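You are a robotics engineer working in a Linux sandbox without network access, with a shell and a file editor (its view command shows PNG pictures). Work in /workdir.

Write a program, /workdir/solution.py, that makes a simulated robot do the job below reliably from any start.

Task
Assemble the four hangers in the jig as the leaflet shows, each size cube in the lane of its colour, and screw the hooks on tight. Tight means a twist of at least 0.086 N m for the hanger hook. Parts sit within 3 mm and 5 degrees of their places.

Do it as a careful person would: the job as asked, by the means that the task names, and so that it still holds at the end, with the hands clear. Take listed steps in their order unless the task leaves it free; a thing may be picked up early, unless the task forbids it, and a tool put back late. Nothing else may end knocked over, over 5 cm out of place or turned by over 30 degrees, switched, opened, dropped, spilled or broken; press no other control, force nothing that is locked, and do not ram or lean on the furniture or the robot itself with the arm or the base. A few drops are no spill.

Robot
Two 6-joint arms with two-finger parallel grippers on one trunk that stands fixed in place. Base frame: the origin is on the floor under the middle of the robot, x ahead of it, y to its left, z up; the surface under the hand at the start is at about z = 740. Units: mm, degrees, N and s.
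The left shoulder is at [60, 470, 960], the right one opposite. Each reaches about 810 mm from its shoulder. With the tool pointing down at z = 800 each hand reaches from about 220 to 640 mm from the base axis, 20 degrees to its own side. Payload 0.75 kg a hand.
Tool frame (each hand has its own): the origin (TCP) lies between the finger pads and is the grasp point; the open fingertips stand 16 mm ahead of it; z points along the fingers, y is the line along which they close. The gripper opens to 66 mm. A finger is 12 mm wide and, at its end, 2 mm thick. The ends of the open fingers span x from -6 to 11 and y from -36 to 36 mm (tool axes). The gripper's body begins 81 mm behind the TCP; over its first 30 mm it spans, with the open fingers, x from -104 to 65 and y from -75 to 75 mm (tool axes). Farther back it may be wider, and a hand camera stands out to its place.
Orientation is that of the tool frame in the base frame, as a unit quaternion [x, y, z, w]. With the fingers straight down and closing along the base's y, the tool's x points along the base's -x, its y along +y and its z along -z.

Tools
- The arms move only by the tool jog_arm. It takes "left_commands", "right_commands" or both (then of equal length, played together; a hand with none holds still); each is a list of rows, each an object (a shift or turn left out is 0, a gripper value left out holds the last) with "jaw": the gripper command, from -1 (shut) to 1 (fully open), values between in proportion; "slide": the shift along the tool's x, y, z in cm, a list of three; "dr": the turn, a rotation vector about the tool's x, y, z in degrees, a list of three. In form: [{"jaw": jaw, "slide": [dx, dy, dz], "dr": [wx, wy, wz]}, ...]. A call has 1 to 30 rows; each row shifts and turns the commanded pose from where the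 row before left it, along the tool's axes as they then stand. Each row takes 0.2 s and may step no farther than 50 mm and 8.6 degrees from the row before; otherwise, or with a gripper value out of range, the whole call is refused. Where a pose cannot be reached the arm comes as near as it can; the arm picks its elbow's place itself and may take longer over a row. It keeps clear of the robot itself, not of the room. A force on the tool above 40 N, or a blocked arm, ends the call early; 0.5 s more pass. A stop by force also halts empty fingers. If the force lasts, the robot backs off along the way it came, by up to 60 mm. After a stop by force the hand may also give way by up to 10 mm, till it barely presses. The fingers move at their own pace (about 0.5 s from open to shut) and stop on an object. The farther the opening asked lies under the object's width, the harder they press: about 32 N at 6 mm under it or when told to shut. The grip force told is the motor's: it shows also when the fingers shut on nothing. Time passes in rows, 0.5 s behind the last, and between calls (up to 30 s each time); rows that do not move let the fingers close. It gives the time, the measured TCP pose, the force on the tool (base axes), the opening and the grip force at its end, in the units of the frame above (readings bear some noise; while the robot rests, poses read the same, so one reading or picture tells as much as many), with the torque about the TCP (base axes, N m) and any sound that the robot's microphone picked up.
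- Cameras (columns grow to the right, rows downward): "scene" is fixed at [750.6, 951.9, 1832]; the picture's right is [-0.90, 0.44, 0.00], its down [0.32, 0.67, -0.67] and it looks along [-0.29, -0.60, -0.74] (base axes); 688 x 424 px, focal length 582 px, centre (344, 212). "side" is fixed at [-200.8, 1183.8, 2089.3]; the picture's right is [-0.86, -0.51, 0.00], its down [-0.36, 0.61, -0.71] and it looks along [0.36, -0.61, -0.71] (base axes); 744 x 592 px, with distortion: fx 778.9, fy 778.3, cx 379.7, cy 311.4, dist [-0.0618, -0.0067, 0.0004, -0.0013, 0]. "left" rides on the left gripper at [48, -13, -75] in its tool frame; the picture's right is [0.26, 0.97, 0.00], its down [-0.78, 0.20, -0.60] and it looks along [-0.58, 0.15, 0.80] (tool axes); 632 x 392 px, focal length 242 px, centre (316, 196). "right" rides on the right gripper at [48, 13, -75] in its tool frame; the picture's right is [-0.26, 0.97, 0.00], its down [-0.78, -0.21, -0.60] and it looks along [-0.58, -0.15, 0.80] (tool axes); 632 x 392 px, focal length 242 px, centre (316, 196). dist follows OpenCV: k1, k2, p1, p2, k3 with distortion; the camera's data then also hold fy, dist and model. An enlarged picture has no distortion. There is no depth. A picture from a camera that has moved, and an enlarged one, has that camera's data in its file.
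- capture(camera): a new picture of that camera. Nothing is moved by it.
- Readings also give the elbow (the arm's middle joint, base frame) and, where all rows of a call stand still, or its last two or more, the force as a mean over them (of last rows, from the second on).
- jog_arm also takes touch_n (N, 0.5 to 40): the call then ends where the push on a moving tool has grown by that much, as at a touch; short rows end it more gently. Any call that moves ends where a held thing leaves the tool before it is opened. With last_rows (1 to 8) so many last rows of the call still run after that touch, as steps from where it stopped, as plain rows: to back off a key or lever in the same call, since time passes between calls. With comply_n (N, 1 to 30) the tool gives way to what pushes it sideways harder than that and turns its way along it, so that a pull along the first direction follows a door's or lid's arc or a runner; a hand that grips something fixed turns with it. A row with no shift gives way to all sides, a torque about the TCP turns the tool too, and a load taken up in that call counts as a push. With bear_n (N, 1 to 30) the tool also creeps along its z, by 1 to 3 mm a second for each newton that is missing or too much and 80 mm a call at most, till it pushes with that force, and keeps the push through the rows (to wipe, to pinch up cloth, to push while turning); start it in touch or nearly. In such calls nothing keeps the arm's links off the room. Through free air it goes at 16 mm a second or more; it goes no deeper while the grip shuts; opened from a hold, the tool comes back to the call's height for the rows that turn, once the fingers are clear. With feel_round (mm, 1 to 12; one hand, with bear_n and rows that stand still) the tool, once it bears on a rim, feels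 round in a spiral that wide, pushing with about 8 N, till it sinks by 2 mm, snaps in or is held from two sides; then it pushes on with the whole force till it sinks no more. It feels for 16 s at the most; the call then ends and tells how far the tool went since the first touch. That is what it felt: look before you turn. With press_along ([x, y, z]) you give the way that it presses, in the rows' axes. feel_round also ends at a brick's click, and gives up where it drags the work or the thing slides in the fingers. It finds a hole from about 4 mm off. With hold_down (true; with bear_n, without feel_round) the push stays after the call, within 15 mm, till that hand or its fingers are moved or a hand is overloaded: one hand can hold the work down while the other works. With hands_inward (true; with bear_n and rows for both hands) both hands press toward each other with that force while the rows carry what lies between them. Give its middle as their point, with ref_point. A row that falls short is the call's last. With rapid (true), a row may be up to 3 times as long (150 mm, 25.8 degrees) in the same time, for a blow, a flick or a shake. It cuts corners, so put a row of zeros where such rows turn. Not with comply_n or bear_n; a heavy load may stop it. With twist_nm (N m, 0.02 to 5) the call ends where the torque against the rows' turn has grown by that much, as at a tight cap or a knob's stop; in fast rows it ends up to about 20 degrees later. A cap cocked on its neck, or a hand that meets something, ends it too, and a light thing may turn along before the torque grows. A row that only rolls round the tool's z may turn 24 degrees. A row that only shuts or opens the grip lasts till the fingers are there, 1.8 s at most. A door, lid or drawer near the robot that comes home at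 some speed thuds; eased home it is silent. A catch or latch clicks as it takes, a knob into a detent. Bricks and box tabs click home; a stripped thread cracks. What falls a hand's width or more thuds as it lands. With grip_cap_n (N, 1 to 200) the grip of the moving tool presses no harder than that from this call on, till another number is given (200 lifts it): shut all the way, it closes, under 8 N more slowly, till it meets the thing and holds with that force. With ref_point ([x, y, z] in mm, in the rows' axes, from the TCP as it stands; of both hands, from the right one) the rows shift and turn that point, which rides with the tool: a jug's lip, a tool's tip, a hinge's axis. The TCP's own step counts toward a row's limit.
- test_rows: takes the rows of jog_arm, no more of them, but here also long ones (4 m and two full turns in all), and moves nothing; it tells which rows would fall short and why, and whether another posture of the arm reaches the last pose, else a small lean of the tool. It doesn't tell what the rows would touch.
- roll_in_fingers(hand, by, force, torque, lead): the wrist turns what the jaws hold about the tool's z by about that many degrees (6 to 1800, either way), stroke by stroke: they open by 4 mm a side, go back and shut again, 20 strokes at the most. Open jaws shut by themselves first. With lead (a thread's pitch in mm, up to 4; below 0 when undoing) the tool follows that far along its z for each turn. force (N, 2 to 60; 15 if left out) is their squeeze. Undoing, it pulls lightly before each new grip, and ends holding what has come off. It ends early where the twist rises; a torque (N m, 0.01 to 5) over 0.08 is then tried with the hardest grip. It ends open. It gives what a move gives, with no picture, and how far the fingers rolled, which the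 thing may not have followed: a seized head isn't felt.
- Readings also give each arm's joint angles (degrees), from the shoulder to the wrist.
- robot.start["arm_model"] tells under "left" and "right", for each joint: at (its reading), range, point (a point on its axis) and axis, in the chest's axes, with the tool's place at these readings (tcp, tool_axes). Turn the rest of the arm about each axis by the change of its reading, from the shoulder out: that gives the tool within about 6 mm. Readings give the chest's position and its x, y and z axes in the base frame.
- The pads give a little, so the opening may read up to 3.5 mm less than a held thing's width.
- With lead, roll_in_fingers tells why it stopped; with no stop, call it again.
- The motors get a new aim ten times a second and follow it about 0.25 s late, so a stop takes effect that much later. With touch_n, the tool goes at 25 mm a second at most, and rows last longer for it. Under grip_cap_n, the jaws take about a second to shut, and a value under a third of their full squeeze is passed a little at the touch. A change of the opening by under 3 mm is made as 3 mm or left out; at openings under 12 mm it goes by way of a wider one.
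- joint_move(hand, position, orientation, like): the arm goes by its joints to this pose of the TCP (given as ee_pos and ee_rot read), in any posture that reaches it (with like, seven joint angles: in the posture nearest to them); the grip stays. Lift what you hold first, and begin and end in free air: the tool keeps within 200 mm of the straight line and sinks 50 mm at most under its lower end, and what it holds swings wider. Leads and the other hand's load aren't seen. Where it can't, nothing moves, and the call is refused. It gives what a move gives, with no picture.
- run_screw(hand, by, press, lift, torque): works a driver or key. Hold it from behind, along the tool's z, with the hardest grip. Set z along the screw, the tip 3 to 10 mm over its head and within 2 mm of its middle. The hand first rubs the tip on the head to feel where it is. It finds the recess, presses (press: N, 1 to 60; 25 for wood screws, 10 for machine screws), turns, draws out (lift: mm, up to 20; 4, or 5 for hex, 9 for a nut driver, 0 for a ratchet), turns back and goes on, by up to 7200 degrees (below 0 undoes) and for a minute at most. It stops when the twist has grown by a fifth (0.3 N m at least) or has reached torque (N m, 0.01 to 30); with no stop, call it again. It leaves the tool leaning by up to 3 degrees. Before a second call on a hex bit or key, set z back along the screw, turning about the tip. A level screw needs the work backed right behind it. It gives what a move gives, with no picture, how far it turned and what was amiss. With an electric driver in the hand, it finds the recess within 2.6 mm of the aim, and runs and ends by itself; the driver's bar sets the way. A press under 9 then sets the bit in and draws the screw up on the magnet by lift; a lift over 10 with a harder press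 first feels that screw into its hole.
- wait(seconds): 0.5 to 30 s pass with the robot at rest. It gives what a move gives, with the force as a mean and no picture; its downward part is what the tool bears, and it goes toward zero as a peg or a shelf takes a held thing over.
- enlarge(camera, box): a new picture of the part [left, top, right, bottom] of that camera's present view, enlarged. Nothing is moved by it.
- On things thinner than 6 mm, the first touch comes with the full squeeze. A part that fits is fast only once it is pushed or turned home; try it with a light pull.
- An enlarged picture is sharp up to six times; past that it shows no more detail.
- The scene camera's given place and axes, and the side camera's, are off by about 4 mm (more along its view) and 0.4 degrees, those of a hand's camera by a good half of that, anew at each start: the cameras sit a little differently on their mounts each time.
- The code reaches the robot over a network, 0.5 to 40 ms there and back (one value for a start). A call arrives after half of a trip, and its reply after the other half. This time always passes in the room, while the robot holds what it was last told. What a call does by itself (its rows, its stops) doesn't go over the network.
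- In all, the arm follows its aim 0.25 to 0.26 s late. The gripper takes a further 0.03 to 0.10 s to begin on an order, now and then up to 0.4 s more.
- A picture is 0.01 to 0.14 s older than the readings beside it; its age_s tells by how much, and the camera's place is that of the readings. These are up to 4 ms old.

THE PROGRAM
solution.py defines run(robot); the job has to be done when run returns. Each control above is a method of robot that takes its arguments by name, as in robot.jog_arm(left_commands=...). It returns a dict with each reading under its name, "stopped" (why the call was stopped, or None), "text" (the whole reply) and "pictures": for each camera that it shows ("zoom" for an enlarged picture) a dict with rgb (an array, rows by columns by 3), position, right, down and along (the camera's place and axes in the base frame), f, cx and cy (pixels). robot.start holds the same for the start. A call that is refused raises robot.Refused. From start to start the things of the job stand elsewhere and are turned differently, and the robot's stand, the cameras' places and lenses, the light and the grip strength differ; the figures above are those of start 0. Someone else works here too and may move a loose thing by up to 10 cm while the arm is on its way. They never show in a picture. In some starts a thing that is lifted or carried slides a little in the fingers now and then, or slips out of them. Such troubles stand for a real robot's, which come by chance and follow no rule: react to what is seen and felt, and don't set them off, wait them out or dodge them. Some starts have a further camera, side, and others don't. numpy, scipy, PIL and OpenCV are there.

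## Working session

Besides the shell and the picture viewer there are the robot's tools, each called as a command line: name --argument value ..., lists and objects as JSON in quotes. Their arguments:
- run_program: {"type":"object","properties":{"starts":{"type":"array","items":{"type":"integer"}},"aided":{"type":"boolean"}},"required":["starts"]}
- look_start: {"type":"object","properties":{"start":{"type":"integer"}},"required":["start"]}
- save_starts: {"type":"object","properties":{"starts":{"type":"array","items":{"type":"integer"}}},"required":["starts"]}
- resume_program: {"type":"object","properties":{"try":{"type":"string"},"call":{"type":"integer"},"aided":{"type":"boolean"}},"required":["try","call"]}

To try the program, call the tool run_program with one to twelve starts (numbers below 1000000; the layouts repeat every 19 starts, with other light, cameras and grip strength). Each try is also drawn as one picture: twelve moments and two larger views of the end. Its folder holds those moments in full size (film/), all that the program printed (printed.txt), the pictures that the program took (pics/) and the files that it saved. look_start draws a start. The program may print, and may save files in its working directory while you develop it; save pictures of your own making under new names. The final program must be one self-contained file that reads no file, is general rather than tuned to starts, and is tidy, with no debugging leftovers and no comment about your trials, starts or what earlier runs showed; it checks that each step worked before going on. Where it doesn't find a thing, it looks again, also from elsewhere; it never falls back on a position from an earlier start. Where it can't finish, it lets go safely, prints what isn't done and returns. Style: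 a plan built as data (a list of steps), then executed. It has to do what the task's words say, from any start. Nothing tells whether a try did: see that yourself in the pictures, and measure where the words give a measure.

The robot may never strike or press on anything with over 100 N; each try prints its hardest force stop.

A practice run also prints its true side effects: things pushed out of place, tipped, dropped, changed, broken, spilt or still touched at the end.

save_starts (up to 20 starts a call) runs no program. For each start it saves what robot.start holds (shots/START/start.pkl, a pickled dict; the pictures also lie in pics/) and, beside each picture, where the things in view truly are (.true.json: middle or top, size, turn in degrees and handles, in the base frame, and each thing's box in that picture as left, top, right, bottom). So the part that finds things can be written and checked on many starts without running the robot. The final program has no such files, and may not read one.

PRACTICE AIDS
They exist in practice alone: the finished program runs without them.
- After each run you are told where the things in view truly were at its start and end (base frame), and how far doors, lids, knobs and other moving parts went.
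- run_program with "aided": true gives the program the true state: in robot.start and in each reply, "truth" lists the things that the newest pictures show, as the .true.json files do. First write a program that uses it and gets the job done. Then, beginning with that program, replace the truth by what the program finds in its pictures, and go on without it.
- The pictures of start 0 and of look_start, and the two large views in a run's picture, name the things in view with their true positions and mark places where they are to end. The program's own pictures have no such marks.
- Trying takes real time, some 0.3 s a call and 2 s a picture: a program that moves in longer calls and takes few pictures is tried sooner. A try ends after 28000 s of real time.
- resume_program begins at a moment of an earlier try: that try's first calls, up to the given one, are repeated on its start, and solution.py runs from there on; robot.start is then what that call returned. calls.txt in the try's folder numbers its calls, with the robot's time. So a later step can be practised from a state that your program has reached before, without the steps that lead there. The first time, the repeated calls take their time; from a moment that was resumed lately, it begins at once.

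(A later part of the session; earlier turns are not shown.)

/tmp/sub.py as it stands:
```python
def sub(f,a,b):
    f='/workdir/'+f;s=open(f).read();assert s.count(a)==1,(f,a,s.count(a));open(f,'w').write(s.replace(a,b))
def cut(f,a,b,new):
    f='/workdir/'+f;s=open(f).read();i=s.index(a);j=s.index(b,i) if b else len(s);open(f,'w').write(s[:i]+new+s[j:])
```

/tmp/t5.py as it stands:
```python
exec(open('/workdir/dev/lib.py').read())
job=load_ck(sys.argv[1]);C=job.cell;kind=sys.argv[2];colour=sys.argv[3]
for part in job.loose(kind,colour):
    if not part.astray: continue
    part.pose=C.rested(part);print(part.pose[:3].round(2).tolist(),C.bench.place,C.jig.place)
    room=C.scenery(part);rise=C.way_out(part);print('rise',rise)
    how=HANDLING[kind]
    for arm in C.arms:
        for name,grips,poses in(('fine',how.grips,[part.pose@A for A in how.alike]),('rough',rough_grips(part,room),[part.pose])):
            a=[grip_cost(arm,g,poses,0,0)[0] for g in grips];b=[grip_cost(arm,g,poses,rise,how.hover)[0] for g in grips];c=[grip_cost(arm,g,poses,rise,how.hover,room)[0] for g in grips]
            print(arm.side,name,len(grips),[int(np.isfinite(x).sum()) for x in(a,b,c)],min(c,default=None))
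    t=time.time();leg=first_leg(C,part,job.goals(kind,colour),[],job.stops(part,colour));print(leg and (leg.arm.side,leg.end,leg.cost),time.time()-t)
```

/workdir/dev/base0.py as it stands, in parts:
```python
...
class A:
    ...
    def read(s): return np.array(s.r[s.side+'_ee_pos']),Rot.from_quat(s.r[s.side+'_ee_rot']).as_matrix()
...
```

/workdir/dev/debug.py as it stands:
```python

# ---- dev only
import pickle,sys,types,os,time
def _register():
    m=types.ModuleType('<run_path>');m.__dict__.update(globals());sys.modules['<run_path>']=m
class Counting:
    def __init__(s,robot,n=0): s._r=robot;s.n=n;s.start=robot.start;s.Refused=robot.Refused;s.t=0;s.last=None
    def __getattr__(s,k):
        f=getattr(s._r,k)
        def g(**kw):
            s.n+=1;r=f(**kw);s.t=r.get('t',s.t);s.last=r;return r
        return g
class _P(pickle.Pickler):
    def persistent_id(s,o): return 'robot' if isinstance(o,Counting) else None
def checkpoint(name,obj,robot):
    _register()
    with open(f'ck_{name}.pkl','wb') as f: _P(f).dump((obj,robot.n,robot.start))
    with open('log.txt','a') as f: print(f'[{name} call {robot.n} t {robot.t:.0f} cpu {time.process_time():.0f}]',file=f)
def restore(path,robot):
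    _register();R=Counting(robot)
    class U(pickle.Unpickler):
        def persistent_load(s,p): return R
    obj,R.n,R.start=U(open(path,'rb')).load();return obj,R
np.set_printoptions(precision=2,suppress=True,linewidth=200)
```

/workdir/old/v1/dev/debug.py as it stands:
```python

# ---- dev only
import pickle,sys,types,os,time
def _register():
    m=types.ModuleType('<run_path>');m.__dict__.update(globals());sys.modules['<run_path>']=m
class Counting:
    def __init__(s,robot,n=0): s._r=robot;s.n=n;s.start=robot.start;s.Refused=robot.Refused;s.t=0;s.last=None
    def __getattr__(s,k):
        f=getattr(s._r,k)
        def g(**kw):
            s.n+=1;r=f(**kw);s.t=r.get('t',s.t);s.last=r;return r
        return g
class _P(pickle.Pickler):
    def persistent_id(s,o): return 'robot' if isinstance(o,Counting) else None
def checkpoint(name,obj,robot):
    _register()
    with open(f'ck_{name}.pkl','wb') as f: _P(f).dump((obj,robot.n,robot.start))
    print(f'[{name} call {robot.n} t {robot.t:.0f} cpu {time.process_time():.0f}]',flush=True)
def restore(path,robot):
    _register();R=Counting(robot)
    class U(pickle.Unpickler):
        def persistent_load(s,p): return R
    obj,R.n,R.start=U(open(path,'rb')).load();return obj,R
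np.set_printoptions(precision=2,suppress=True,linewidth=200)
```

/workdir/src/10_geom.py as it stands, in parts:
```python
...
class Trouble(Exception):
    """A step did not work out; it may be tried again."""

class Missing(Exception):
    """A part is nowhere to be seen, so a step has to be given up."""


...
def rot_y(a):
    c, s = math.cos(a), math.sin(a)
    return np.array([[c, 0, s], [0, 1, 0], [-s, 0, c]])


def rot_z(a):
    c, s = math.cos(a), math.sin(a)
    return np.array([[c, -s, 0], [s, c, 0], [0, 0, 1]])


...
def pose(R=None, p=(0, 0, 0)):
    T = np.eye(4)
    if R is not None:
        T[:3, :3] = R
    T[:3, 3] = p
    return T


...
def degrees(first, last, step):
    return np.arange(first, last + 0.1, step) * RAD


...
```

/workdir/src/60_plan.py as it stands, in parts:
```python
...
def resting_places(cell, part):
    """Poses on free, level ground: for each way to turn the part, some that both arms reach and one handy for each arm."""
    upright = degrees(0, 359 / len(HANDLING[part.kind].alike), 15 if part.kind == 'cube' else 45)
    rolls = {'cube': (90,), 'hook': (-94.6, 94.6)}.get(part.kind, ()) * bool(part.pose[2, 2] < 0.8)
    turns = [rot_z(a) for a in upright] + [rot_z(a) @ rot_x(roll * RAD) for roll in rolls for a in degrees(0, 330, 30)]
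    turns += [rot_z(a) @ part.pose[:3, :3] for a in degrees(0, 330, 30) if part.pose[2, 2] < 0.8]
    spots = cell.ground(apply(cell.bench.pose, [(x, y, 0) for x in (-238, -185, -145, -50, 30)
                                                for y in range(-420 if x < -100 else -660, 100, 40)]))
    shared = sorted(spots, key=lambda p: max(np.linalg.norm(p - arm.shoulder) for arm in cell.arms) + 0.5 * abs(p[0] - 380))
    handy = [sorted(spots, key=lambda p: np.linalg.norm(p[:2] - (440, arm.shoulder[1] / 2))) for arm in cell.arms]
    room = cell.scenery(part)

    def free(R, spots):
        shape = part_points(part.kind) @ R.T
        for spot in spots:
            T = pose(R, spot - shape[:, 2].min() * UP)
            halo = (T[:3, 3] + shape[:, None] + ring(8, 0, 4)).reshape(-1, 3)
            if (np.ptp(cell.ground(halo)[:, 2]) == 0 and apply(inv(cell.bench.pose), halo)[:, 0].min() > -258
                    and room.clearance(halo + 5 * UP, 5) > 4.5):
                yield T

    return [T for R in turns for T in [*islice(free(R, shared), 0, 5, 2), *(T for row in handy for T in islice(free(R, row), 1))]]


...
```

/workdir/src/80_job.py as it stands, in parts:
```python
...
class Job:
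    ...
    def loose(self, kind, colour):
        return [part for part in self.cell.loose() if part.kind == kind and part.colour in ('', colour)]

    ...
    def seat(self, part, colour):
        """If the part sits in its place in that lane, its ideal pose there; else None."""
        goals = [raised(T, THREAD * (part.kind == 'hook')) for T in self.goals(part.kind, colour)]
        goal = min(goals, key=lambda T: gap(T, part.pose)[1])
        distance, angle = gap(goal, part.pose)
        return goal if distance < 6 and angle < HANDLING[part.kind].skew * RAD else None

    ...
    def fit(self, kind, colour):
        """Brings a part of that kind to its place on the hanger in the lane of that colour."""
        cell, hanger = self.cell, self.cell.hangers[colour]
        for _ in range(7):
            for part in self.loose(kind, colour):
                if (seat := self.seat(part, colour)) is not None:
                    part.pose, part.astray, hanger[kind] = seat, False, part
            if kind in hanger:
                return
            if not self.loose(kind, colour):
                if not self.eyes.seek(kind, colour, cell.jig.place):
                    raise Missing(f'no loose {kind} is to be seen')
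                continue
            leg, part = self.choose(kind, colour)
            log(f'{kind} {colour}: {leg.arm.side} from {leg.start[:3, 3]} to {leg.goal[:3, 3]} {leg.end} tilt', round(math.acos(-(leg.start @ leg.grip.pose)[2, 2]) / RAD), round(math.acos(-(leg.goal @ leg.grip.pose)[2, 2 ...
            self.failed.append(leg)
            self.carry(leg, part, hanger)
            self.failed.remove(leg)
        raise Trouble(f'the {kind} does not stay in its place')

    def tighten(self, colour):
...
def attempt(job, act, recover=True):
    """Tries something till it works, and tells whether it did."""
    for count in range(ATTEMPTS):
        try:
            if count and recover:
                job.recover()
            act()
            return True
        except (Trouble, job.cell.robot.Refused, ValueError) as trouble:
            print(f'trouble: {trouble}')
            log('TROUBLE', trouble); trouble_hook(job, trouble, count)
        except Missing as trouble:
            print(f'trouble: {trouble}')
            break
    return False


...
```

resume_program --try "056_start422" --call 506 --aided true

```text
start 422: the program ran to its end; ended at 920 s after 65 calls; force stops 0; side effects: none; picture: runs/057_start422/film.png
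truly, at the start (base frame, mm): hanger jig middle [465.0, -20.0, 771.0], turned -90.0 degrees; hanger bar middle [435.0, 283.0, 799.0], turned -90.0 degrees; hanger yoke middle [435.0, -323.0, 781.0], turned -90.0 degrees; red size cube middle [371.0, 465.0, 748.0], turned 127.0 degrees; hanger bar middle [490.0, 283.0, 799.0], turned -90.0 degrees; hanger yoke middle [490.0, -323.0, 781.0], turned -90.0 degrees; yellow size cube middle [379.0, 268.0, 760.0], turned 72.0 degrees; hanger bar middle [545.0, 283.0, 799.0], turned -90.0 degrees; hanger yoke middle [545.0, -323.0, 781.0], turned -90.0 degrees; green size cube middle [404.0, 174.0, 760.0], turned -29.0 degrees; hanger bar middle [600.0, 283.0, 799.0], turned -90.0 degrees; hanger yoke middle [600.0, -323.0, 781.0], turned -90.0 degrees; blue size cube middle [286.0, 239.0, 748.0], turned 41.0 degrees; hanger hook middle [355.0, -225.0, 789.0], turned 0.0 degrees; hanger hook middle [355.0, -293.0, 789.0], turned 0.0 degrees; hanger hook middle [355.0, -361.0, 789.0], turned 0.0 degrees
truly, at the end (base frame, mm): hanger jig middle [465.0, -20.0, 771.0], turned -90.0 degrees; hanger bar middle [360.0, -20.0, 813.0], turned -90.0 degrees; hanger yoke middle [500.0, -20.0, 807.0], turned -90.0 degrees; red size cube middle [371.0, 465.0, 748.0], turned 127.0 degrees; hanger bar middle [431.0, -20.0, 813.0], turned -90.0 degrees; hanger yoke middle [430.0, -20.0, 807.0], turned -90.0 degrees; yellow size cube middle [379.0, 268.0, 760.0], turned 72.0 degrees; hanger bar middle [500.0, -20.0, 813.0], turned -90.0 degrees; hanger yoke middle [571.0, -20.0, 807.0], turned -90.0 degrees; green size cube middle [404.0, 174.0, 760.0], turned -29.0 degrees; hanger bar middle [570.0, -20.0, 813.0], turned -90.0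 degrees; hanger yoke middle [360.0, -20.0, 807.0], turned -90.0 degrees; blue size cube middle [286.0, 239.0, 748.0], turned 41.0 degrees; hanger hook middle [355.0, -225.0, 789.0], turned 0.0 degrees; hanger hook middle [355.0, -293.0, 789.0], turned 0.0 degrees; hanger hook middle [355.0, -361.0, 789.0], turned 0.0 degrees
/workdir/runs/056_start422/ck_yoke_red_t1.pkl
```

resume_program --try "056_start426" --call 494 --aided true

```text
start 426: the program ran to its end; ended at 3180 s after 1361 calls; force stops 0; side effects: none; picture: runs/058_start426/film.png
truly, at the start (base frame, mm): hanger jig middle [415.0, -20.0, 771.0], turned -90.0 degrees; hanger bar middle [385.0, 283.0, 799.0], turned -90.0 degrees; hanger yoke middle [385.0, -323.0, 781.0], turned -90.0 degrees; red size cube middle [308.0, 448.0, 748.0], turned 65.0 degrees; hanger bar middle [440.0, 283.0, 799.0], turned -90.0 degrees; hanger yoke middle [440.0, -323.0, 781.0], turned -90.0 degrees; yellow size cube middle [352.0, 453.0, 748.0], turned -138.0 degrees; hanger bar middle [495.0, 283.0, 799.0], turned -90.0 degrees; hanger yoke middle [495.0, -323.0, 781.0], turned -90.0 degrees; green size cube middle [347.0, 183.0, 760.0], turned -109.0 degrees; hanger bar middle [550.0, 283.0, 799.0], turned -90.0 degrees; hanger yoke middle [550.0, -323.0, 781.0], turned -90.0 degrees; blue size cube middle [268.0, 451.0, 748.0], turned 23.0 degrees; hanger hook middle [305.0, -225.0, 789.0], turned 0.0 degrees; hanger hook middle [305.0, -293.0, 789.0], turned 0.0 degrees; hanger hook middle [305.0, -361.0, 789.0], turned 0.0 degrees
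truly, at the end (base frame, mm): hanger jig middle [416.0, -20.0, 771.0], turned -90.0 degrees; hanger bar middle [311.0, -21.0, 813.0], turned -90.0 degrees; hanger yoke middle [451.0, -19.0, 807.0], turned -90.0 degrees; red size cube middle [308.0, 448.0, 748.0], turned 65.0 degrees; hanger bar middle [381.0, -20.0, 813.0], turned -90.0 degrees; hanger yoke middle [381.0, -20.0, 807.0], turned -90.0 degrees; yellow size cube middle [352.0, 453.0, 748.0], turned -138.0 degrees; hanger bar middle [451.0, -20.0, 813.0], turned -90.0 degrees; hanger yoke middle [418.0, -296.0, 781.0], turned 88.0 degrees; green size cube middle [347.0, 183.0, 760.0], turned -109.0 degrees; hanger bar middle [521.0, -19.0, 813.0], turned -90.0 degrees; hanger yoke middle [521.0, -20.0, 807.0], turned -90.0 degrees; blue size cube middle [268.0, 451.0, 748.0], turned 23.0 degrees; hanger hook middle [306.0, -225.0, 789.0], turned 0.0 degrees; hanger hook middle [306.0, -293.0, 789.0], turned 0.0 degrees; hanger hook middle [306.0, -361.0, 789.0], turned 0.0 degrees
/workdir/runs/056_start426/ck_yoke_red_t1.pkl
FAILED yoke_red
```

resume_program --try "056_start432" --call 428 --aided true

```text
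start 432: the program ran to its end; ended at 767 s after 59 calls; force stops 0; side effects: none; picture: runs/059_start432/film.png
truly, at the start (base frame, mm): hanger jig middle [426.0, -94.0, 771.0], turned 90.0 degrees; hanger bar middle [385.0, 183.0, 799.0], turned -90.0 degrees; hanger yoke middle [385.0, -423.0, 781.0], turned -90.0 degrees; red size cube middle [264.0, 369.0, 748.0], turned -176.0 degrees; hanger bar middle [440.0, 183.0, 799.0], turned -90.0 degrees; hanger yoke middle [440.0, -423.0, 781.0], turned -90.0 degrees; yellow size cube middle [338.0, 335.0, 748.0], turned -160.0 degrees; hanger bar middle [495.0, 183.0, 799.0], turned -90.0 degrees; hanger yoke middle [495.0, -423.0, 781.0], turned -90.0 degrees; green size cube middle [236.0, 163.0, 748.0], turned 30.0 degrees; hanger bar middle [550.0, 183.0, 799.0], turned -90.0 degrees; hanger yoke middle [550.0, -423.0, 781.0], turned -90.0 degrees; blue size cube middle [604.0, 254.0, 748.0], turned -112.0 degrees; hanger hook middle [305.0, -325.0, 789.0], turned 0.0 degrees; hanger hook middle [305.0, -393.0, 789.0], turned 0.0 degrees; hanger hook middle [305.0, -461.0, 789.0], turned 0.0 degrees
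truly, at the end (base frame, mm): hanger jig middle [426.0, -94.0, 771.0], turned 90.0 degrees; hanger bar middle [392.0, -94.0, 813.0], turned -90.0 degrees; hanger yoke middle [321.0, -96.0, 807.0], turned -90.0 degrees; red size cube middle [264.0, 369.0, 748.0], turned -176.0 degrees; hanger bar middle [321.0, -95.0, 813.0], turned -90.0 degrees; hanger yoke middle [461.0, -95.0, 807.0], turned -90.0 degrees; yellow size cube middle [338.0, 335.0, 748.0], turned -160.0 degrees; hanger bar middle [462.0, -94.0, 813.0], turned -90.0 degrees; hanger yoke middle [392.0, -94.0, 807.0], turned -90.0 degrees; green size cube middle [236.0, 163.0, 748.0], turned 30.0 degrees; hanger bar middle [531.0, -93.0, 813.0], turned -90.0 degrees; hanger yoke middle [532.0, -94.0, 807.0], turned -90.0 degrees; blue size cube middle [604.0, 254.0, 748.0], turned -112.0 degrees; hanger hook middle [305.0, -325.0, 789.0], turned 0.0 degrees; hanger hook middle [305.0, -393.0, 789.0], turned 0.0 degrees; hanger hook middle [305.0, -461.0, 789.0], turned 0.0 degrees
/workdir/runs/056_start432/ck_yoke_blue_t1.pkl
```

```bash
cd /workdir; for d in runs/05[789]_*; do echo == $d; grep -v "tour\|guess\| stray \|jig seen" $d/log.txt | cut -c1-170 | head -45; done
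```

```text
== runs/057_start422
  820  508 f0    SHORTFALL ["right hand out of reach, approached as far as the arm can: row 8 (row 8: the arm would meet the robot's body; short by 35.0 mm and 7.0 degree
  820  508 f0 TROUBLE the right arm was stopped: it fell short
[yoke_red_t0 call 509 t 820 cpu 1]
  830  514 f4    jig [471.73 -14.57 766.2 ] 0.33651900295187437
  830  514 f4 yoke red: right from [ 618.36 -303.23  771.19] to [460.   0. 910.] air tilt 27 35 cost 13.6 ROUGH [-5.   63.51 27.1 ] 23
  852  519 f5    measure yoke [-2.7  -1.39 -1.05] [ 0.31 -0.64  0.12] 0.8 324 
  854  522 f6    measure yoke [-0.04 -0.32  0.64] [ 0.39 -0.23  0.07] 0.76 355 
  862  530 f10    hold yoke [ 3.22 -0.72  0.96] [ 0.1  -0.53 -1.93] 0.78 0.78 381 20.8 
  868  533 f15    hold yoke [ 2.95 -0.85  1.17] [-0.12  0.05 -1.71] 0.73 0.72 380 20.8 
  868  533 f15 yoke red: left from [453.16  -3.54 905.01] to [366.73 -15.19 778.2 ] place tilt 57 5 cost 1.83 
  874  537 f16    measure yoke [-1.21 -2.59  5.4 ] [-5.33  2.77 -0.36] 0.81 388 
  877  540 f17    measure yoke [-0.05 -0.11  0.46] [-0.15  0.02 -0.02] 0.76 462 
  888  548 f21    hold yoke [ 0.07 -0.23 -0.18] [-0.79 -0.12 -0.93] 0.73 0.71 364 13.0 
  894  551 f25    hold yoke [-0.08 -0.17 -0.23] [-0.79 -0.03 -0.85] 0.69 0.61 409 13.0 
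  900  555 f25    pair 59 0.08 [43.13 35.83]
  900  555 f26    stud [ 1.07 -1.17 -0.22] [ 0.52  0.12 -0.  ] 0.78 213 2
  902  558 f30    hold yoke [-0.08 -0.28 -0.15] [-0.82 -0.03 -0.69] 0.68 0.67 419 13.0 
  906  561 f30    peck [0. 0.] [0.42 0.72] [ 0.16  0.47 -5.75] [-1.   0.6  0.3]
  914  565 f30    wiggle 0 1 [-0.3  -0.4   5.59]
  916  566 f30    down -3 [-0.65 -0.1  -0.5 ] [-1.1  0.3  6.4]
  920  571 f31    stays yoke [ 1.4  -2.21 -2.59] [-0.52  0.02  0.08] 0.66 629
[yoke_red call 571 t 920 cpu 25]
== runs/058_start426
  763  499 f4    jig [412.44 -15.46 766.2 ] 0.4999759770018439
  763  499 f4 yoke red: left from [362.92 -13.96 824.33] to [415.31 -12.95 824.33] ground tilt 1 1 cost 36.3 ROUGH [ -0.   109.28  16.37] 14
  794  504 f5    measure yoke [-0.09 -0.15 -0.74] [-0.44  0.84 -0.03] 0.7 461 
  796  507 f6    measure yoke [-0.26 -0.32 -0.2 ] [ 0.01 -0.08  0.05] 0.69 509 
  803  513 f10    hold yoke [-0.56 -0.78  1.68] [-0.03  0.45  0.26] 0.71 0.72 493 13.0 
  808  516 f14    hold yoke [-0.63 -0.93  1.72] [0.14 0.5  0.26] 0.72 0.72 495 13.0 
  814  521 f14    down 9.9 [-0.21  0.79  9.23] [0.  0.1 0.9]
  815  522 f14    down 0.2 [-1.05  1.6  -0.87] [ 0.3 -1.4  0.2]
  816  523 f14    down -4.9 [-0.06  0.85 -2.19] [-1.9  1.9  1.5]
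  820  528 f15    measure yoke [ 2.06  2.22 -2.06] [-0.59  0.93 -0.11] 0.76 432 
  820  528 f15 yoke red: right from [417.37 -10.73 824.42] to [ 418.8  -292.93  810.22] ground tilt 0 0 cost 30.36 ROUGH [ 0.   86.15 24.  ] 14
  859  533 f16    measure yoke [ 2.12 -1.56 -0.57] [ 0.36  1.18 -0.62] 0.64 329 
  861  536 f17    measure yoke [0.09 0.62 2.1 ] [ 0.   -0.5   0.23] 0.81 346 
  866  543 f21    hold yoke [ 1.94 -0.36 -2.29] [ 0.79 -1.69  0.35] 0.8 0.85 344 13.0 
  875  546 f26    hold yoke [2.04 0.56 3.74] [ 0.5 -3.   1.1] 0.81 0.81 383 13.0 
  880  551 f26    down 9.1 [-0.73 -0.96 10.23] [0.9 0.2 0.6]
  881  552 f26    down 1.2 [ 0.59 -0.5   2.85] [-1.3  0.  -1.1]
  882  553 f26    down -3 [ 1.96 -0.66 -0.62] [-0.1 -0.4  2.6]
  886  558 f27    measure yoke [ 1.88  1.14 -0.62] [ 1.23 -2.3   2.11] 0.88 324 
  886  558 f27 yoke red: right from [ 420.68 -291.79  810.28] to [ 418.3  -252.93  810.28] ground tilt 2 2 cost 28.79 ROUGH [-0.   21.46 50.57] 14
  923  563 f28    measure yoke [-0.01 -0.29 -0.33] [-0.68  1.87 -0.81] 0.8 399 
  925  566 f29    measure yoke [0.19 0.06 0.14] [ 0.04  0.02 -0.01] 0.78 456 
  929  571 f33    hold yoke [ 0.11  0.47 -0.32] [-0.07  0.03 -0.4 ] 0.75 0.75 443 13.0 
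  936  574 f37    hold yoke [ 0.19  0.67 -0.39] [-0.    0.03 -0.29] 0.8 0.8 444 13.0 
  940  577 f37    down 9.6 [-1.25 -0.58  9.21] [ 0.1  0.8 -0.1]
  941  578 f37    down 0.2 [-0.24 -0.47  0.2 ] [-1.5 -1.3  1.4]
  942  579 f37    down -3.8 [ 1.16  0.26 -0.21] [-0.4 -1.1  6.3]
  946  584 f38    measure yoke [ 1.23 -1.16 -0.19] [ 1.72  0.47 -0.28] 0.87 397 
  946  584 f38 yoke red: right from [ 419.53 -254.09  810.05] to [ 419.3  -332.93  810.05] ground tilt 0 0 cost 28.79 ROUGH [ 0.   21.49 50.57] 14
  971  588 f39    measure yoke [-0.13 -0.5   0.38] [-0.04 -0.03  0.02] 0.86 468 
  974  591 f40    measure yoke [0.35 0.16 0.33] [-0.13 -0.43 -0.05] 0.82 530 
  979  598 f44    hold yoke [ 0.29 -0.53  0.82] [ 0.7  -0.61  0.25] 0.76 0.76 441 13.0 
  984  601 f48    hold yoke [-0.1   0.02  0.24] [ 0.68 -0.18  0.18] 0.79 0.79 453 13.0 
  989  605 f48    down 9.3 [-1.21  0.1  10.43] [0.8 0.6 0.5]
  990  606 f48    down 1.4 [0.44 0.79 2.42] [-1.3 -0.6  0.3]
  991  607 f48    down -3 [ 0.56 -0.04  0.16] [0.  0.2 6.5]
  995  612 f49    measure yoke [-0.43 -0.25  0.6 ] [-0.08  0.    0.14] 0.83 467 
  995  612 f49 yoke red: right from [ 418.87 -333.18  810.07] to [ 418.3  -252.93  810.07] ground tilt 0 0 cost 28.79 ROUGH [-0.   21.51 50.57] 14
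 1020  616 f50    measure yoke [0.31 0.15 0.05] [ 0.18  0.09 -0.08] 0.85 415 
 1022  619 f51    measure yoke [-0.29  0.04  0.34] [-0.06 -0.04  0.05] 0.82 477 
 1026  624 f55    hold yoke [ 1.05  0.4  -0.29] [-0.52 -0.86 -0.1 ] 0.81 0.81 458 13.0 
 1030  627 f59    hold yoke [0.86 0.31 0.04] [-0.54 -0.66 -0.13] 0.8 0.8 450 13.0 
 1036  632 f59    down 8.8 [ 0.03 -0.97  8.45] [ 0.8 -0.4  0.7]
 1037  633 f59    down -0.6 [ 0.22 -0.77  2.58] [-1.2 -1.7  7.7]
 1038  634 f59    down -3 [ 1.01 -0.09  1.96] [-4.5 -3.6 12.4]
== runs/059_start432
  680  433 f4    jig [431.9  -90.75 766.2 ] -179.22160999122616
  680  433 f4 yoke blue: right from [ 399.92 -419.57  772.4 ] to [460.   0. 910.] air tilt 12 57 cost 7.65 ROUGH [ 6.97 62.89 27.37] 23
  700  437 f5    measure yoke [-0.21  0.73 -0.07] [ 0.78 -1.56 -0.02] 0.82 403 
  702  440 f6    measure yoke [0.05 0.4  0.1 ] [-0.15 -0.17 -0.06] 0.8 444 
  706  445 f10    hold yoke [ 0.34 -1.52  0.62] [-0.26 -0.58 -0.43] 0.76 0.76 433 20.6 
  713  448 f14    hold yoke [ 0.7  -1.33  0.53] [-0.25 -1.08 -0.44] 0.67 0.65 430 20.6 
  713  448 f14 yoke blue: left from [461.02   1.79 908.62] to [326.91 -92.18 778.2 ] place tilt 37 15 cost 1.66 
  724  453 f15    measure yoke [-1.15 -0.47  1.19] [-0.25 -0.02  0.42] 0.73 443 
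  727  456 f16    measure yoke [-0.12  0.04 -0.45] [0.12 0.05 0.08] 0.76 469 
  737  464 f20    hold yoke [-0.3  -0.3  -0.17] [-0.04  0.44  0.42] 0.81 0.81 346 12.8 
  743  467 f24    hold yoke [ 0.24 -2.92 -4.68] [-2.88 -0.11 -0.08] 0.5 0.8 295 12.8 SLID
  748  471 f24    pair 47 0.12 [33.05 25.38]
  748  471 f25    stud [ 0.18  0.07 -1.32] [ 0.53 -0.18  0.  ] 0.79 230 2
  750  474 f30    hold yoke [ 0.26 -4.29 -7.89] [-4.44 -0.1  -0.06] 0.42 0.79 300 12.8 SLID
  754  477 f30    peck [0. 0.] [-0.49 -0.29] [-0.64  0.04 -6.4 ] [ 0.5 -0.3  0.2]
  762  481 f30    wiggle 0 1 [ 0.71 -1.68  5.46]
  763  482 f30    down -3 [ 0.85 -1.28  0.49] [-0.4  2.1  9.6]
  767  487 f31    stays yoke [-0.35  3.2   4.09] [ 0.16 -0.11  0.04] 0.57 680
[yoke_blue call 487 t 767 cpu 25]
```

```bash
cd /workdir; cat > /tmp/e8.py <<'E'
exec(open('/tmp/sub.py').read())
sub('src/60_plan.py',"""    turns += [rot_z(a) @ part.pose[:3, :3] for a in degrees(0, 330, 30) if part.pose[2, 2] < 0.8]
""","""    if part.kind in ('bar', 'yoke') and part.pose[2, 2] < 0.8:      # on its side, or leaning so far that it falls on its side
        leaning = [part.pose[:3, :3] @ rot_y(roll) for roll in degrees(-45, 45, 45)]
        turns += [rot_z(a) @ R for R in sorted(leaning, key=lambda R: -abs(R[2, 0]))[:2] if abs(R[2, 0]) > 0.6
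                  for a in degrees(0, 315, 45)]
""")
sub('src/10_geom.py','''class Missing(Exception):
    """A part is nowhere to be seen, so a step has to be given up."""''','''class Hopeless(Exception):
    """There is no use in trying a step again."""''')
sub('src/80_job.py',"raise Missing(f'no loose","raise Hopeless(f'no loose")
sub('src/80_job.py',"except Missing as","except Hopeless as")
cut('src/80_job.py',"        cell, hanger = self.cell, self.cell.hangers[colour]\n        for _ in range(7):","            if not self.loose(kind, colour):","""        cell, hanger = self.cell, self.cell.hangers[colour]
        for legs_left in reversed(range(9)):
            for part in self.loose(kind, colour):
                if (seat := self.seat(part, colour)) is not None:
                    part.pose, part.astray, hanger[kind] = seat, False, part
            if kind in hanger:
                return
            if not legs_left:
                raise Hopeless(f'the {kind} does not get to its place')
""")
sub('src/80_job.py',"""            self.failed.remove(leg)
        raise Trouble(f'the {kind} does not stay in its place')
""","""            self.failed.remove(leg)
""")
E
python3 /tmp/e8.py; python3 /tmp/t5.py 056_start426/ck_yoke_red_t1.pkl yoke red | tail -1; head -3 runs/057_start422/moves.txt; head -3 runs/057_start422/log.txt | cut -c1-330;  grep -l "robot's body" runs/*/log.txt; grep -n "log(" src/*.py | grep -v "^\S*:\s*log(" | grep -v "np.log("; cat src/35_find.py | grep -n "log("; cat src/40_calib.py; awk 'length>140 && !/log\(/{print FILENAME": "FNR": "length}' src/*.py
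```

```text
('left', 'ground', np.float64(36.50104044674303)) 20.726550817489624
 507 r scout   n 1 dt817.9 q [ 51.4  39.4  50.1 -16.4  94.6 -46.8] miss [ 53.39 -13.89   8.12 -42.76  -0.76  -6.74] mm [-181.9  310.3   71.9] F [ 1.4  2.9 -1. ]
 508 r travel  n12 dt 2.4 q [ 87.9  33.8  96.6 -44.9  79.7 -32.6] miss [0. 0. 0. 0. 0. 0.] mm [0. 0. 0.] F [2.  4.5 3.5]
 510 r scout   n 1 dt 0.8 q [ 87.9  33.8  96.6 -44.9  79.7 -32.6] miss [ 0.01 -0.    0.03 -0.03  0.02 -0.04] mm [-0.  -0.1  0. ] F [1.5 5.7 3.4]
  818  507 f0    tour 32 0.44 [ 412.76 -122.71 1042.01]
  820  508 f0    SHORTFALL ["right hand out of reach, approached as far as the arm can: row 8 (row 8: the arm would meet the robot's body; short by 35.0 mm and 7.0 degrees)"] [ 87.88  33.78  96.59 -44.85  79.68 -32.57]
  820  508 f0 TROUBLE the right arm was stopped: it fell short
runs/057_start422/log.txt
src/20_arm.py:129:                if 'out of reach' in reply['text']: log('   SHORTFALL', [l for l in reply['text'].split('\n') if 'out of reach' in l], self.q / RAD)


# ---------------------------------------------------------------- calibration

ERROR_SPREAD = np.r_[np.full(6, 3 * RAD), 2, 2, 10, np.full(3, 2.5), np.full(3, 0.25 * RAD)]


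@dataclass
class Sighting:
    """Where the jig stood before a hand's camera at some joint readings."""
    arm: Arm
    q: np.ndarray
    jig: np.ndarray
    whitening: np.ndarray

    def misfit(self, errors, jig):
        miss = inv(self.arm.tool(self.q, errors) @ nudged(self.arm.mount, errors[9:]) @ self.jig) @ jig
        return self.whitening @ np.r_[miss[:3, 3], rotvec(miss[:3, :3])]


def sighting(arm, view, jig, fit):
    floor = np.diag(np.r_[np.full(3, 0.3), np.full(3, 0.04 * RAD)] ** 2)
    whitening = np.linalg.cholesky(np.linalg.inv(np.linalg.inv(fit.weight) + floor)).T
    return Sighting(arm, arm.q.copy(), inv(view.pose) @ jig, whitening)


def adjust(sightings, jig):
    """Fits the arms' errors and the jig's place to the sightings. Gives the jig's pose and each sighting's misfit."""
    arms = list(dict.fromkeys(s.arm for s in sightings))

    def unpack(x):
        return dict(zip(arms, x[3:].reshape(-1, 15) * ERROR_SPREAD)), flat_pose((x[0], x[1], FLOOR_Z), x[2] * RAD)

    def misfit(x):
        errors, T = unpack(x)
        return np.concatenate([s.misfit(errors[s.arm], T) for s in sightings] + [x[3:]])

    start = np.concatenate([jig[:2, 3], [yaw_of(jig) / RAD]] + [arm.errors / ERROR_SPREAD for arm in arms])
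    result = least_squares(misfit, start, loss='soft_l1', f_scale=2.5, max_nfev=40)
    errors, jig = unpack(result.x)
    for arm in arms:
        arm.errors = errors[arm]
    return jig, np.linalg.norm(result.fun[:6 * len(sightings)].reshape(-1, 6), axis=1)


def viewpoints(arm, target, headings, slants, rolls, distances):
    """The postures from which the arm's camera sees the target, in the part of its picture that the fingers leave free.

    Angles are in degrees: headings count from the shoulder's bearing, slants from straight down."""
    for heading, slant, roll, distance in product(headings, slants, rolls, distances):
        R = rot_z(arm.bearing(target) + heading * RAD) @ rot_y(math.pi - slant * RAD) @ rot_z((roll + 90) * RAD)
        q = arm.joints(pose(R @ rot_x(-14 * RAD), target - distance * R[:, 2]) @ inv(arm.lens))
        if q is not None:
            yield q
src/35_find.py: 159: 144
src/65_eyes.py: 51: 142
```

```bash
cd /workdir && wc -l src/*.py && cat mk.sh && grep -n "log(\|trouble_hook\|misfits" src/*.py
```

```text
   152 src/10_geom.py
   196 src/15_shapes.py
   228 src/20_arm.py
   244 src/30_sight.py
   183 src/35_find.py
   126 src/36_strays.py
    54 src/40_calib.py
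   175 src/50_cell.py
   298 src/60_plan.py
   427 src/65_eyes.py
   442 src/70_hands.py
   214 src/80_job.py
  2739 total
#!/bin/bash
# mk.sh probe [checkpoint-file] [last step]
cd /workdir; (cat src/*.py dev/debug.py dev/aid.py; echo "RESUME='${2:+/workdir/runs/$2}';STOP='$3'"; cat dev/$1.py) > solution.py; python3 -m py_compile solution.py
src/20_arm.py:129:                if 'out of reach' in reply['text']: log('   SHORTFALL', [l for l in reply['text'].split('\n') if 'out of reach' in l], self.q / RAD)
src/30_sight.py:97:    r, g, b = np.moveaxis(np.log(rgb + 14), -1, 0)
src/30_sight.py:228:        scores = np.log(total).sum(1) - 2 * ((xs @ prior) * xs).sum(1)
src/36_strays.py:37:    pale, disc = np.log(view.blurred(0.6).min(2) + 25), cv2.getStructuringElement(cv2.MORPH_ELLIPSE, (int(width) | 1,) * 2)
src/36_strays.py:110:            log('     guess', round(score, 2), T[:3, 3], T[:3, 2])
src/50_cell.py:172:        self.jig.pose, misfits = adjust(sightings, jig)
src/50_cell.py:173:        log('misfits', misfits.round(1))
src/65_eyes.py:89:            log('   tour', len(options), round(sights[best].mean(), 2), apply(arm.tool(options[best]), frame.eye))
src/65_eyes.py:124:                    log('   spot', kind, T[:3, 3], round(fit.share, 2), fit.sought)
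src/65_eyes.py:138:                log('   spot cube', colour, middle, size, T is not None and T[:3, 2])
src/65_eyes.py:178:        log('bench', middle, yaw_of(cell.bench.pose) / RAD, 'missing', wanted + others)
src/65_eyes.py:203:        log('   examine', part.kind, part.place, part.pose[:3, 2], round(fit.share, 2), fit.sought)
src/65_eyes.py:207:            log('     faces', [round(face_score(view, part.pose, part.colour), 2) for view in views], part.pose[:3, 2])
src/65_eyes.py:219:            log('   stray', kind, part.place, round(fit.share, 2), fit.sought)
src/65_eyes.py:234:                log('   still there', part.kind, round(fit.share, 2), fit.sought)
src/65_eyes.py:260:        log('   NOT FOUND', kind, colour)
src/65_eyes.py:272:        log('   measure', part.kind, fit.nudge[:3], fit.nudge[3:] / RAD, round(fit.share, 2), fit.sought, 'FLIP' * bool(gap(T, part.pose)[1] > 2))
src/65_eyes.py:283:        log('   hook seen', T[:3, 3] - hook.place, round(wrap(yaw_of(T) - yaw_of(hook.pose)) / RAD), round(fit.share, 2), fit.sought)
src/65_eyes.py:294:        log('   stays', part.kind, fit.nudge[:3], fit.nudge[3:] / RAD, round(fit.share, 2), fit.sought)
src/65_eyes.py:307:                log('   skew', round(wrap(yaw_of(T) - yaw_of(self.cell.jig.pose), math.pi / 2) / RAD, 1), round(fit.share, 2), fit.sought)
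src/65_eyes.py:332:        log('   hold', part.kind, (inv(arm.grasp) @ hold)[:3, 3], rotvec((inv(arm.grasp) @ hold)[:3, :3]) / RAD, round(still[0].share, 2), round(slid[0].share, 2), fit.sought, arm.opening, 'SLID' * (fit is slid[0]))
src/65_eyes.py:344:        log('   jig seen', (inv(jig.pose) @ T)[:3, 3], rotvec((inv(jig.pose) @ T)[:3, :3]) / RAD, round(fit.share, 2), fit.sought)
src/65_eyes.py:374:            log('   watch', fit.nudge[:3], fit.nudge[3:] / RAD, round(fit.share, 2), fit.sought)
src/65_eyes.py:398:        log('   pair', len(stands), round(merits.max(), 2), ways[list(divmod(int(merits.argmax()), len(stands)))])
src/65_eyes.py:402:            log('   cube under', fit.nudge[:3], fit.nudge[3:] / RAD, round(fit.share, 2), fit.sought)
src/65_eyes.py:409:            log('   stud', fit.nudge[:3], fit.nudge[3:] / RAD, round(fit.share, 2), fit.sought, len(sights))
src/65_eyes.py:424:                        log('   jig', jig.place, yaw_of(jig.pose) / RAD)
src/70_hands.py:67:                log('   touched', arm.force)
src/70_hands.py:122:        log('   peck', spot[:2], aimed[:2], reached, arm.force)
src/70_hands.py:161:                log('   down', round(target, 1), self.miss(arm, goal), arm.force)
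src/70_hands.py:175:            log('   SHORT', self.miss(arm, goal))
src/70_hands.py:197:            log('   wiggle', pitch, size, self.miss(arm, goal))
src/70_hands.py:218:            log('   half', near, far)
src/70_hands.py:221:            log('   STUCK')
src/70_hands.py:315:        log('   jig grip', arm.opening)
src/70_hands.py:348:            log('   fork', round(cost, 2), round(heading / RAD), round(tilt / RAD), round(roll / RAD))
src/70_hands.py:373:            log('     tighten', round(arm.q[5] / RAD), round(arm.twist, 2), arm.opening)
src/70_hands.py:381:                log('   CROSSWISE', arm.opening)
src/70_hands.py:386:                log('   stroke', stroke, free, round(arm.q[5] / RAD), round(arm.twist, 2), arm.opening, arm.force)
src/70_hands.py:391:                log('   turns', round(self.turns[lane], 2), 'twist', round(twist, 2))
src/70_hands.py:396:                log('     drift', stroke, apply(arm.tcp, TIP) - apply(T, TIP))
src/70_hands.py:398:            log('     at', stroke, apply(arm.tcp, TIP) - apply(T, TIP))
src/70_hands.py:417:            log('   AGAIN')
src/70_hands.py:440:        log('   pinch', arm.side, T[:3, 2], arm.opening)
src/80_job.py:36:        log('jig costs', np.array(list(costs.values())))
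src/80_job.py:88:            log('   NOT THERE')
src/80_job.py:107:            log(f'{kind} {colour}: {leg.arm.side} from {leg.start[:3, 3]} to {leg.goal[:3, 3]} {leg.end} tilt', round(math.acos(-(leg.start @ leg.grip.pose)[2, 2]) / RAD), round(math.acos(-(leg.goal @ leg.grip.pose)[2, 2]) / RAD), 'cost', round(leg.cost, 2), '' if leg.grip.fine else f'ROUGH {apply(leg.grip.pose, TIP)} {leg.grip.width}')
src/80_job.py:136:                    log('TROUBLE freeing', trouble)
src/80_job.py:189:            log('TROUBLE', trouble); trouble_hook(job, trouble, count)
```

```bash
cd /workdir && cat src/80_job.py
```

```text
# ---------------------------------------------------------------- the job

class Job:
    """The things that the steps of the plan do."""

    HEIGHTS = {'bar': 0, 'yoke': BAR_TOP, 'cube': YOKE_TOP + 8, 'hook': CUBE_TOP}

    def __init__(self, robot):
        self.cell = Cell(robot)
        self.eyes = Eyes(self.cell)
        self.hands = Hands(self.cell, self.eyes)
        self.failed = []        # legs that ended in trouble

    def place(self, kind, colour):
        return self.cell.jig.pose @ pose(p=(LANES[colour], 0, self.HEIGHTS[kind]))

    def goals(self, kind, colour):
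        return [self.place(kind, colour) @ A for A in (spins(24) if kind == 'hook' else HANDLING[kind].alike)]

    def far_first(self, arm):
        return sorted(COLOURS, key=lambda colour: -np.linalg.norm(self.place('bar', colour)[:3, 3] - arm.shoulder))

    def loose(self, kind, colour):
        return [part for part in self.cell.loose() if part.kind == kind and part.colour in ('', colour)]

    def bring_jig_in_reach(self):
        """Turns the jig a little, if the right arm cannot work well in its far lane."""
        arm, jig = self.cell.right, self.cell.jig
        pivot = apply(jig.pose, (0, -77 * np.sign(apply(inv(jig.pose), arm.shoulder)[1]), 0))
        turned = wrap(yaw_of(jig.pose) - self.cell.jig_yaw)
        costs = {angle: far_lane_cost(arm, turned_about(jig.pose, pivot, angle)) + abs(angle) / (12 * RAD) + 0.8 * (angle != 0)
                 for angle in np.array([0, -8, 8, -12, 12, -16, 16, -19, 19]) * RAD if not angle or abs(turned + angle) < 20 * RAD}
        angle = min(costs, key=costs.get)
        log('jig costs', np.array(list(costs.values())))
        if angle:
            self.hands.swing_jig(arm, pivot, angle)
            self.eyes.measure_jig()

    def stops(self, part, colour):
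        """Places where the part can change grip on its way."""
        stops = [(T, 'air') for T in meeting_places() if part.kind in ('bar', 'yoke')]
        if part.kind in ('cube', 'hook') or part.astray:
            stops += [(T, 'ground') for T in resting_places(self.cell, part) if gap(T, part.pose)[0] > 25]
        if part.kind == 'bar':
            stops += [(self.place('bar', other), 'slot') for other in COLOURS if other != colour and not self.cell.hangers[other]]
        return stops

    def choose(self, kind, colour):
        """The part to bring next, and its first leg. One that is held or lies astray goes first, unless it is buried."""
        cell, goals = self.cell, self.goals(kind, colour)
        parts = self.loose(kind, colour)
        for part in parts:
            part.pose = cell.rested(part)
        held = [part for part in parts if any(arm.load is part for arm in cell.arms)]
        free = [part for part in parts if not cell.buried(part)]
        for group in [held] if held else [[part for part in free if part.astray], free, parts]:
            legs = [(first_leg(cell, part, goals, self.failed), part) for part in group]
            if not any(leg and leg.cost < 4 for leg, _ in legs):
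                legs = [(first_leg(cell, part, goals, self.failed, self.stops(part, colour)), part) for part in group]
            if any(leg for leg, _ in legs):
                return min((pair for pair in legs if pair[0]), key=lambda pair: pair[0].cost)
        for part in [part for part in parts if part.astray and not held][:1]:
            self.eyes.lose(part)
        raise Trouble(f'no grip takes the {kind} to its place')

    def seat(self, part, colour):
        """If the part sits in its place in that lane, its ideal pose there; else None."""
        goals = [raised(T, THREAD * (part.kind == 'hook')) for T in self.goals(part.kind, colour)]
        goal = min(goals, key=lambda T: gap(T, part.pose)[1])
        distance, angle = gap(goal, part.pose)
        return goal if distance < 6 and angle < HANDLING[part.kind].skew * RAD else None

    def carry(self, leg, part, hanger):
        """Does one leg, and looks whether the part has stayed where it was left."""
        self.hands.take(leg, part)
        if leg.end == 'air':
            return self.hands.hold_out(leg.arm, leg.goal)
        if leg.end == 'ground':
            self.hands.set_down(leg.arm, leg.goal)
            there = self.eyes.measure(leg.arm, part, (1.5, 1.5, 1.5, 1.5, 1.5, 2 if leg.grip.fine else 8))
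        else:
            self.hands.mount(leg.arm, leg.goal, hanger)
            part.pose = raised(part.pose, THREAD * (part.kind == 'hook'))
            there = self.eyes.stays(leg.arm, part, hanger)
        if not there:
            log('   NOT THERE')
            self.eyes.lose(part)

    def fit(self, kind, colour):
        """Brings a part of that kind to its place on the hanger in the lane of that colour."""
        cell, hanger = self.cell, self.cell.hangers[colour]
        for legs_left in reversed(range(9)):
            for part in self.loose(kind, colour):
                if (seat := self.seat(part, colour)) is not None:
                    part.pose, part.astray, hanger[kind] = seat, False, part
            if kind in hanger:
                return
            if not legs_left:
                raise Hopeless(f'the {kind} does not get to its place')
            if not self.loose(kind, colour):
                if not self.eyes.seek(kind, colour, cell.jig.place):
                    raise Hopeless(f'no loose {kind} is to be seen')
                continue
            leg, part = self.choose(kind, colour)
            log(f'{kind} {colour}: {leg.arm.side} from {leg.start[:3, 3]} to {leg.goal[:3, 3]} {leg.end} tilt', round(math.acos(-(leg.start @ leg.grip.pose)[2, 2]) / RAD), round(math.acos(-(leg.goal @ leg.grip.pose)[2, 2]) / RAD), 'cost', round(leg.cost, 2), '' if leg.grip.fine else f'ROUGH {apply(leg.grip.pose, TIP)} {leg.grip.width}')
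            self.failed.append(leg)
            self.carry(leg, part, hanger)
            self.failed.remove(leg)

    def tighten(self, colour):
        """Screws the hook of that lane on tight, with the cube square under it. A hook that has come off is set on again."""
        arm, hanger, lead = self.cell.right, self.cell.hangers[colour], 0.0
        self.fit('hook', colour)
        for tries_left in reversed(range(4)):
            if not self.hands.screw(arm, hanger['hook'], colour):
                self.eyes.lose(hanger.pop('hook'))
                raise Trouble('the hook was not on its stud')
            skew = self.eyes.skew(hanger['cube'])
            if abs(skew) < (3 if tries_left > 1 else 4) * RAD:
                return
            if tries_left:
                lead = np.clip(lead / 2 - 0.4 * skew, -4 * RAD, 4 * RAD) if abs(skew) < 12 * RAD else 0.0
                self.hands.slacken(arm, hanger['hook'], colour)
                self.hands.square(hanger['cube'], lead)
        raise Trouble('the cube does not stay square')

    def free_hands(self):
        for arm, release in product(self.cell.arms, (self.hands.put_back, self.hands.put_back, self.hands.put_down)):
            if arm.load:
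                try:
                    release(arm)
                except Trouble as trouble:
                    print(f'trouble: {trouble}')
                    log('TROUBLE freeing', trouble)

    def recover(self):
        """After trouble, sets down what is still held and makes sure of the jig."""
        self.free_hands()
        if self.cell.unknown not in self.cell.things:
            self.eyes.measure_jig()

    def park(self):
        self.free_hands()
        for arm in sorted(self.cell.arms, key=lambda arm: abs(arm.tcp[1, 3])):
            self.cell.park(arm)


# ---------------------------------------------------------------- the plan

ATTEMPTS = 7


@dataclass
class Step:
    what: str
    act: Callable
    lane: str = ''      # the colour of the hanger that it works on; without one, all later steps depend on it


def preparation(job):
    return [Step('find the jig and calibrate the arms on it', job.cell.calibrate),
            Step('find the parts', job.eyes.survey),
            Step('bring the jig within reach', job.bring_jig_in_reach)]


def assembly(job):
    """The steps of the leaflet: all bars, all yokes, all size cubes, then the hooks. Each arm works towards itself."""
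    steps = []
    for kind, arm in (('bar', job.cell.left), ('yoke', job.cell.right), ('cube', job.cell.left), ('hook', job.cell.right)):
        for colour in job.far_first(arm):
            steps.append(Step(f'fit the {kind} in the {colour} lane', partial(job.fit, kind, colour), colour))
            if kind == 'hook':
                steps.append(Step(f'screw the hook tight in the {colour} lane', partial(job.tighten, colour), colour))
    return steps


def attempt(job, act, recover=True):
    """Tries something till it works, and tells whether it did."""
    for count in range(ATTEMPTS):
        try:
            if count and recover:
                job.recover()
            act()
            return True
        except (Trouble, job.cell.robot.Refused, ValueError) as trouble:
            print(f'trouble: {trouble}')
            log('TROUBLE', trouble); trouble_hook(job, trouble, count)
        except Hopeless as trouble:
            print(f'trouble: {trouble}')
            break
    return False


def execute(job, steps):
    """Does the steps in order, but for those that depend on one that failed. Gives the steps that are not done."""
    undone = []
    for step in steps:
        if any(failed.lane in ('', step.lane) for failed in undone):
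            undone.append(step)
        elif not attempt(job, step.act):
            undone.append(step)
            attempt(job, job.free_hands, recover=False)
    return undone


def run(robot):
    job = Job(robot)
    undone = [step.what for step in execute(job, preparation(job))]
    undone += ['assemble the hangers'] if undone else [step.what for step in execute(job, assembly(job))]
    if not attempt(job, job.park, recover=False):
        undone.append('clear the hands away')
    print('\n'.join(f'not done: {what}' for what in undone) or 'done: four hangers assembled, hooks tight')
```

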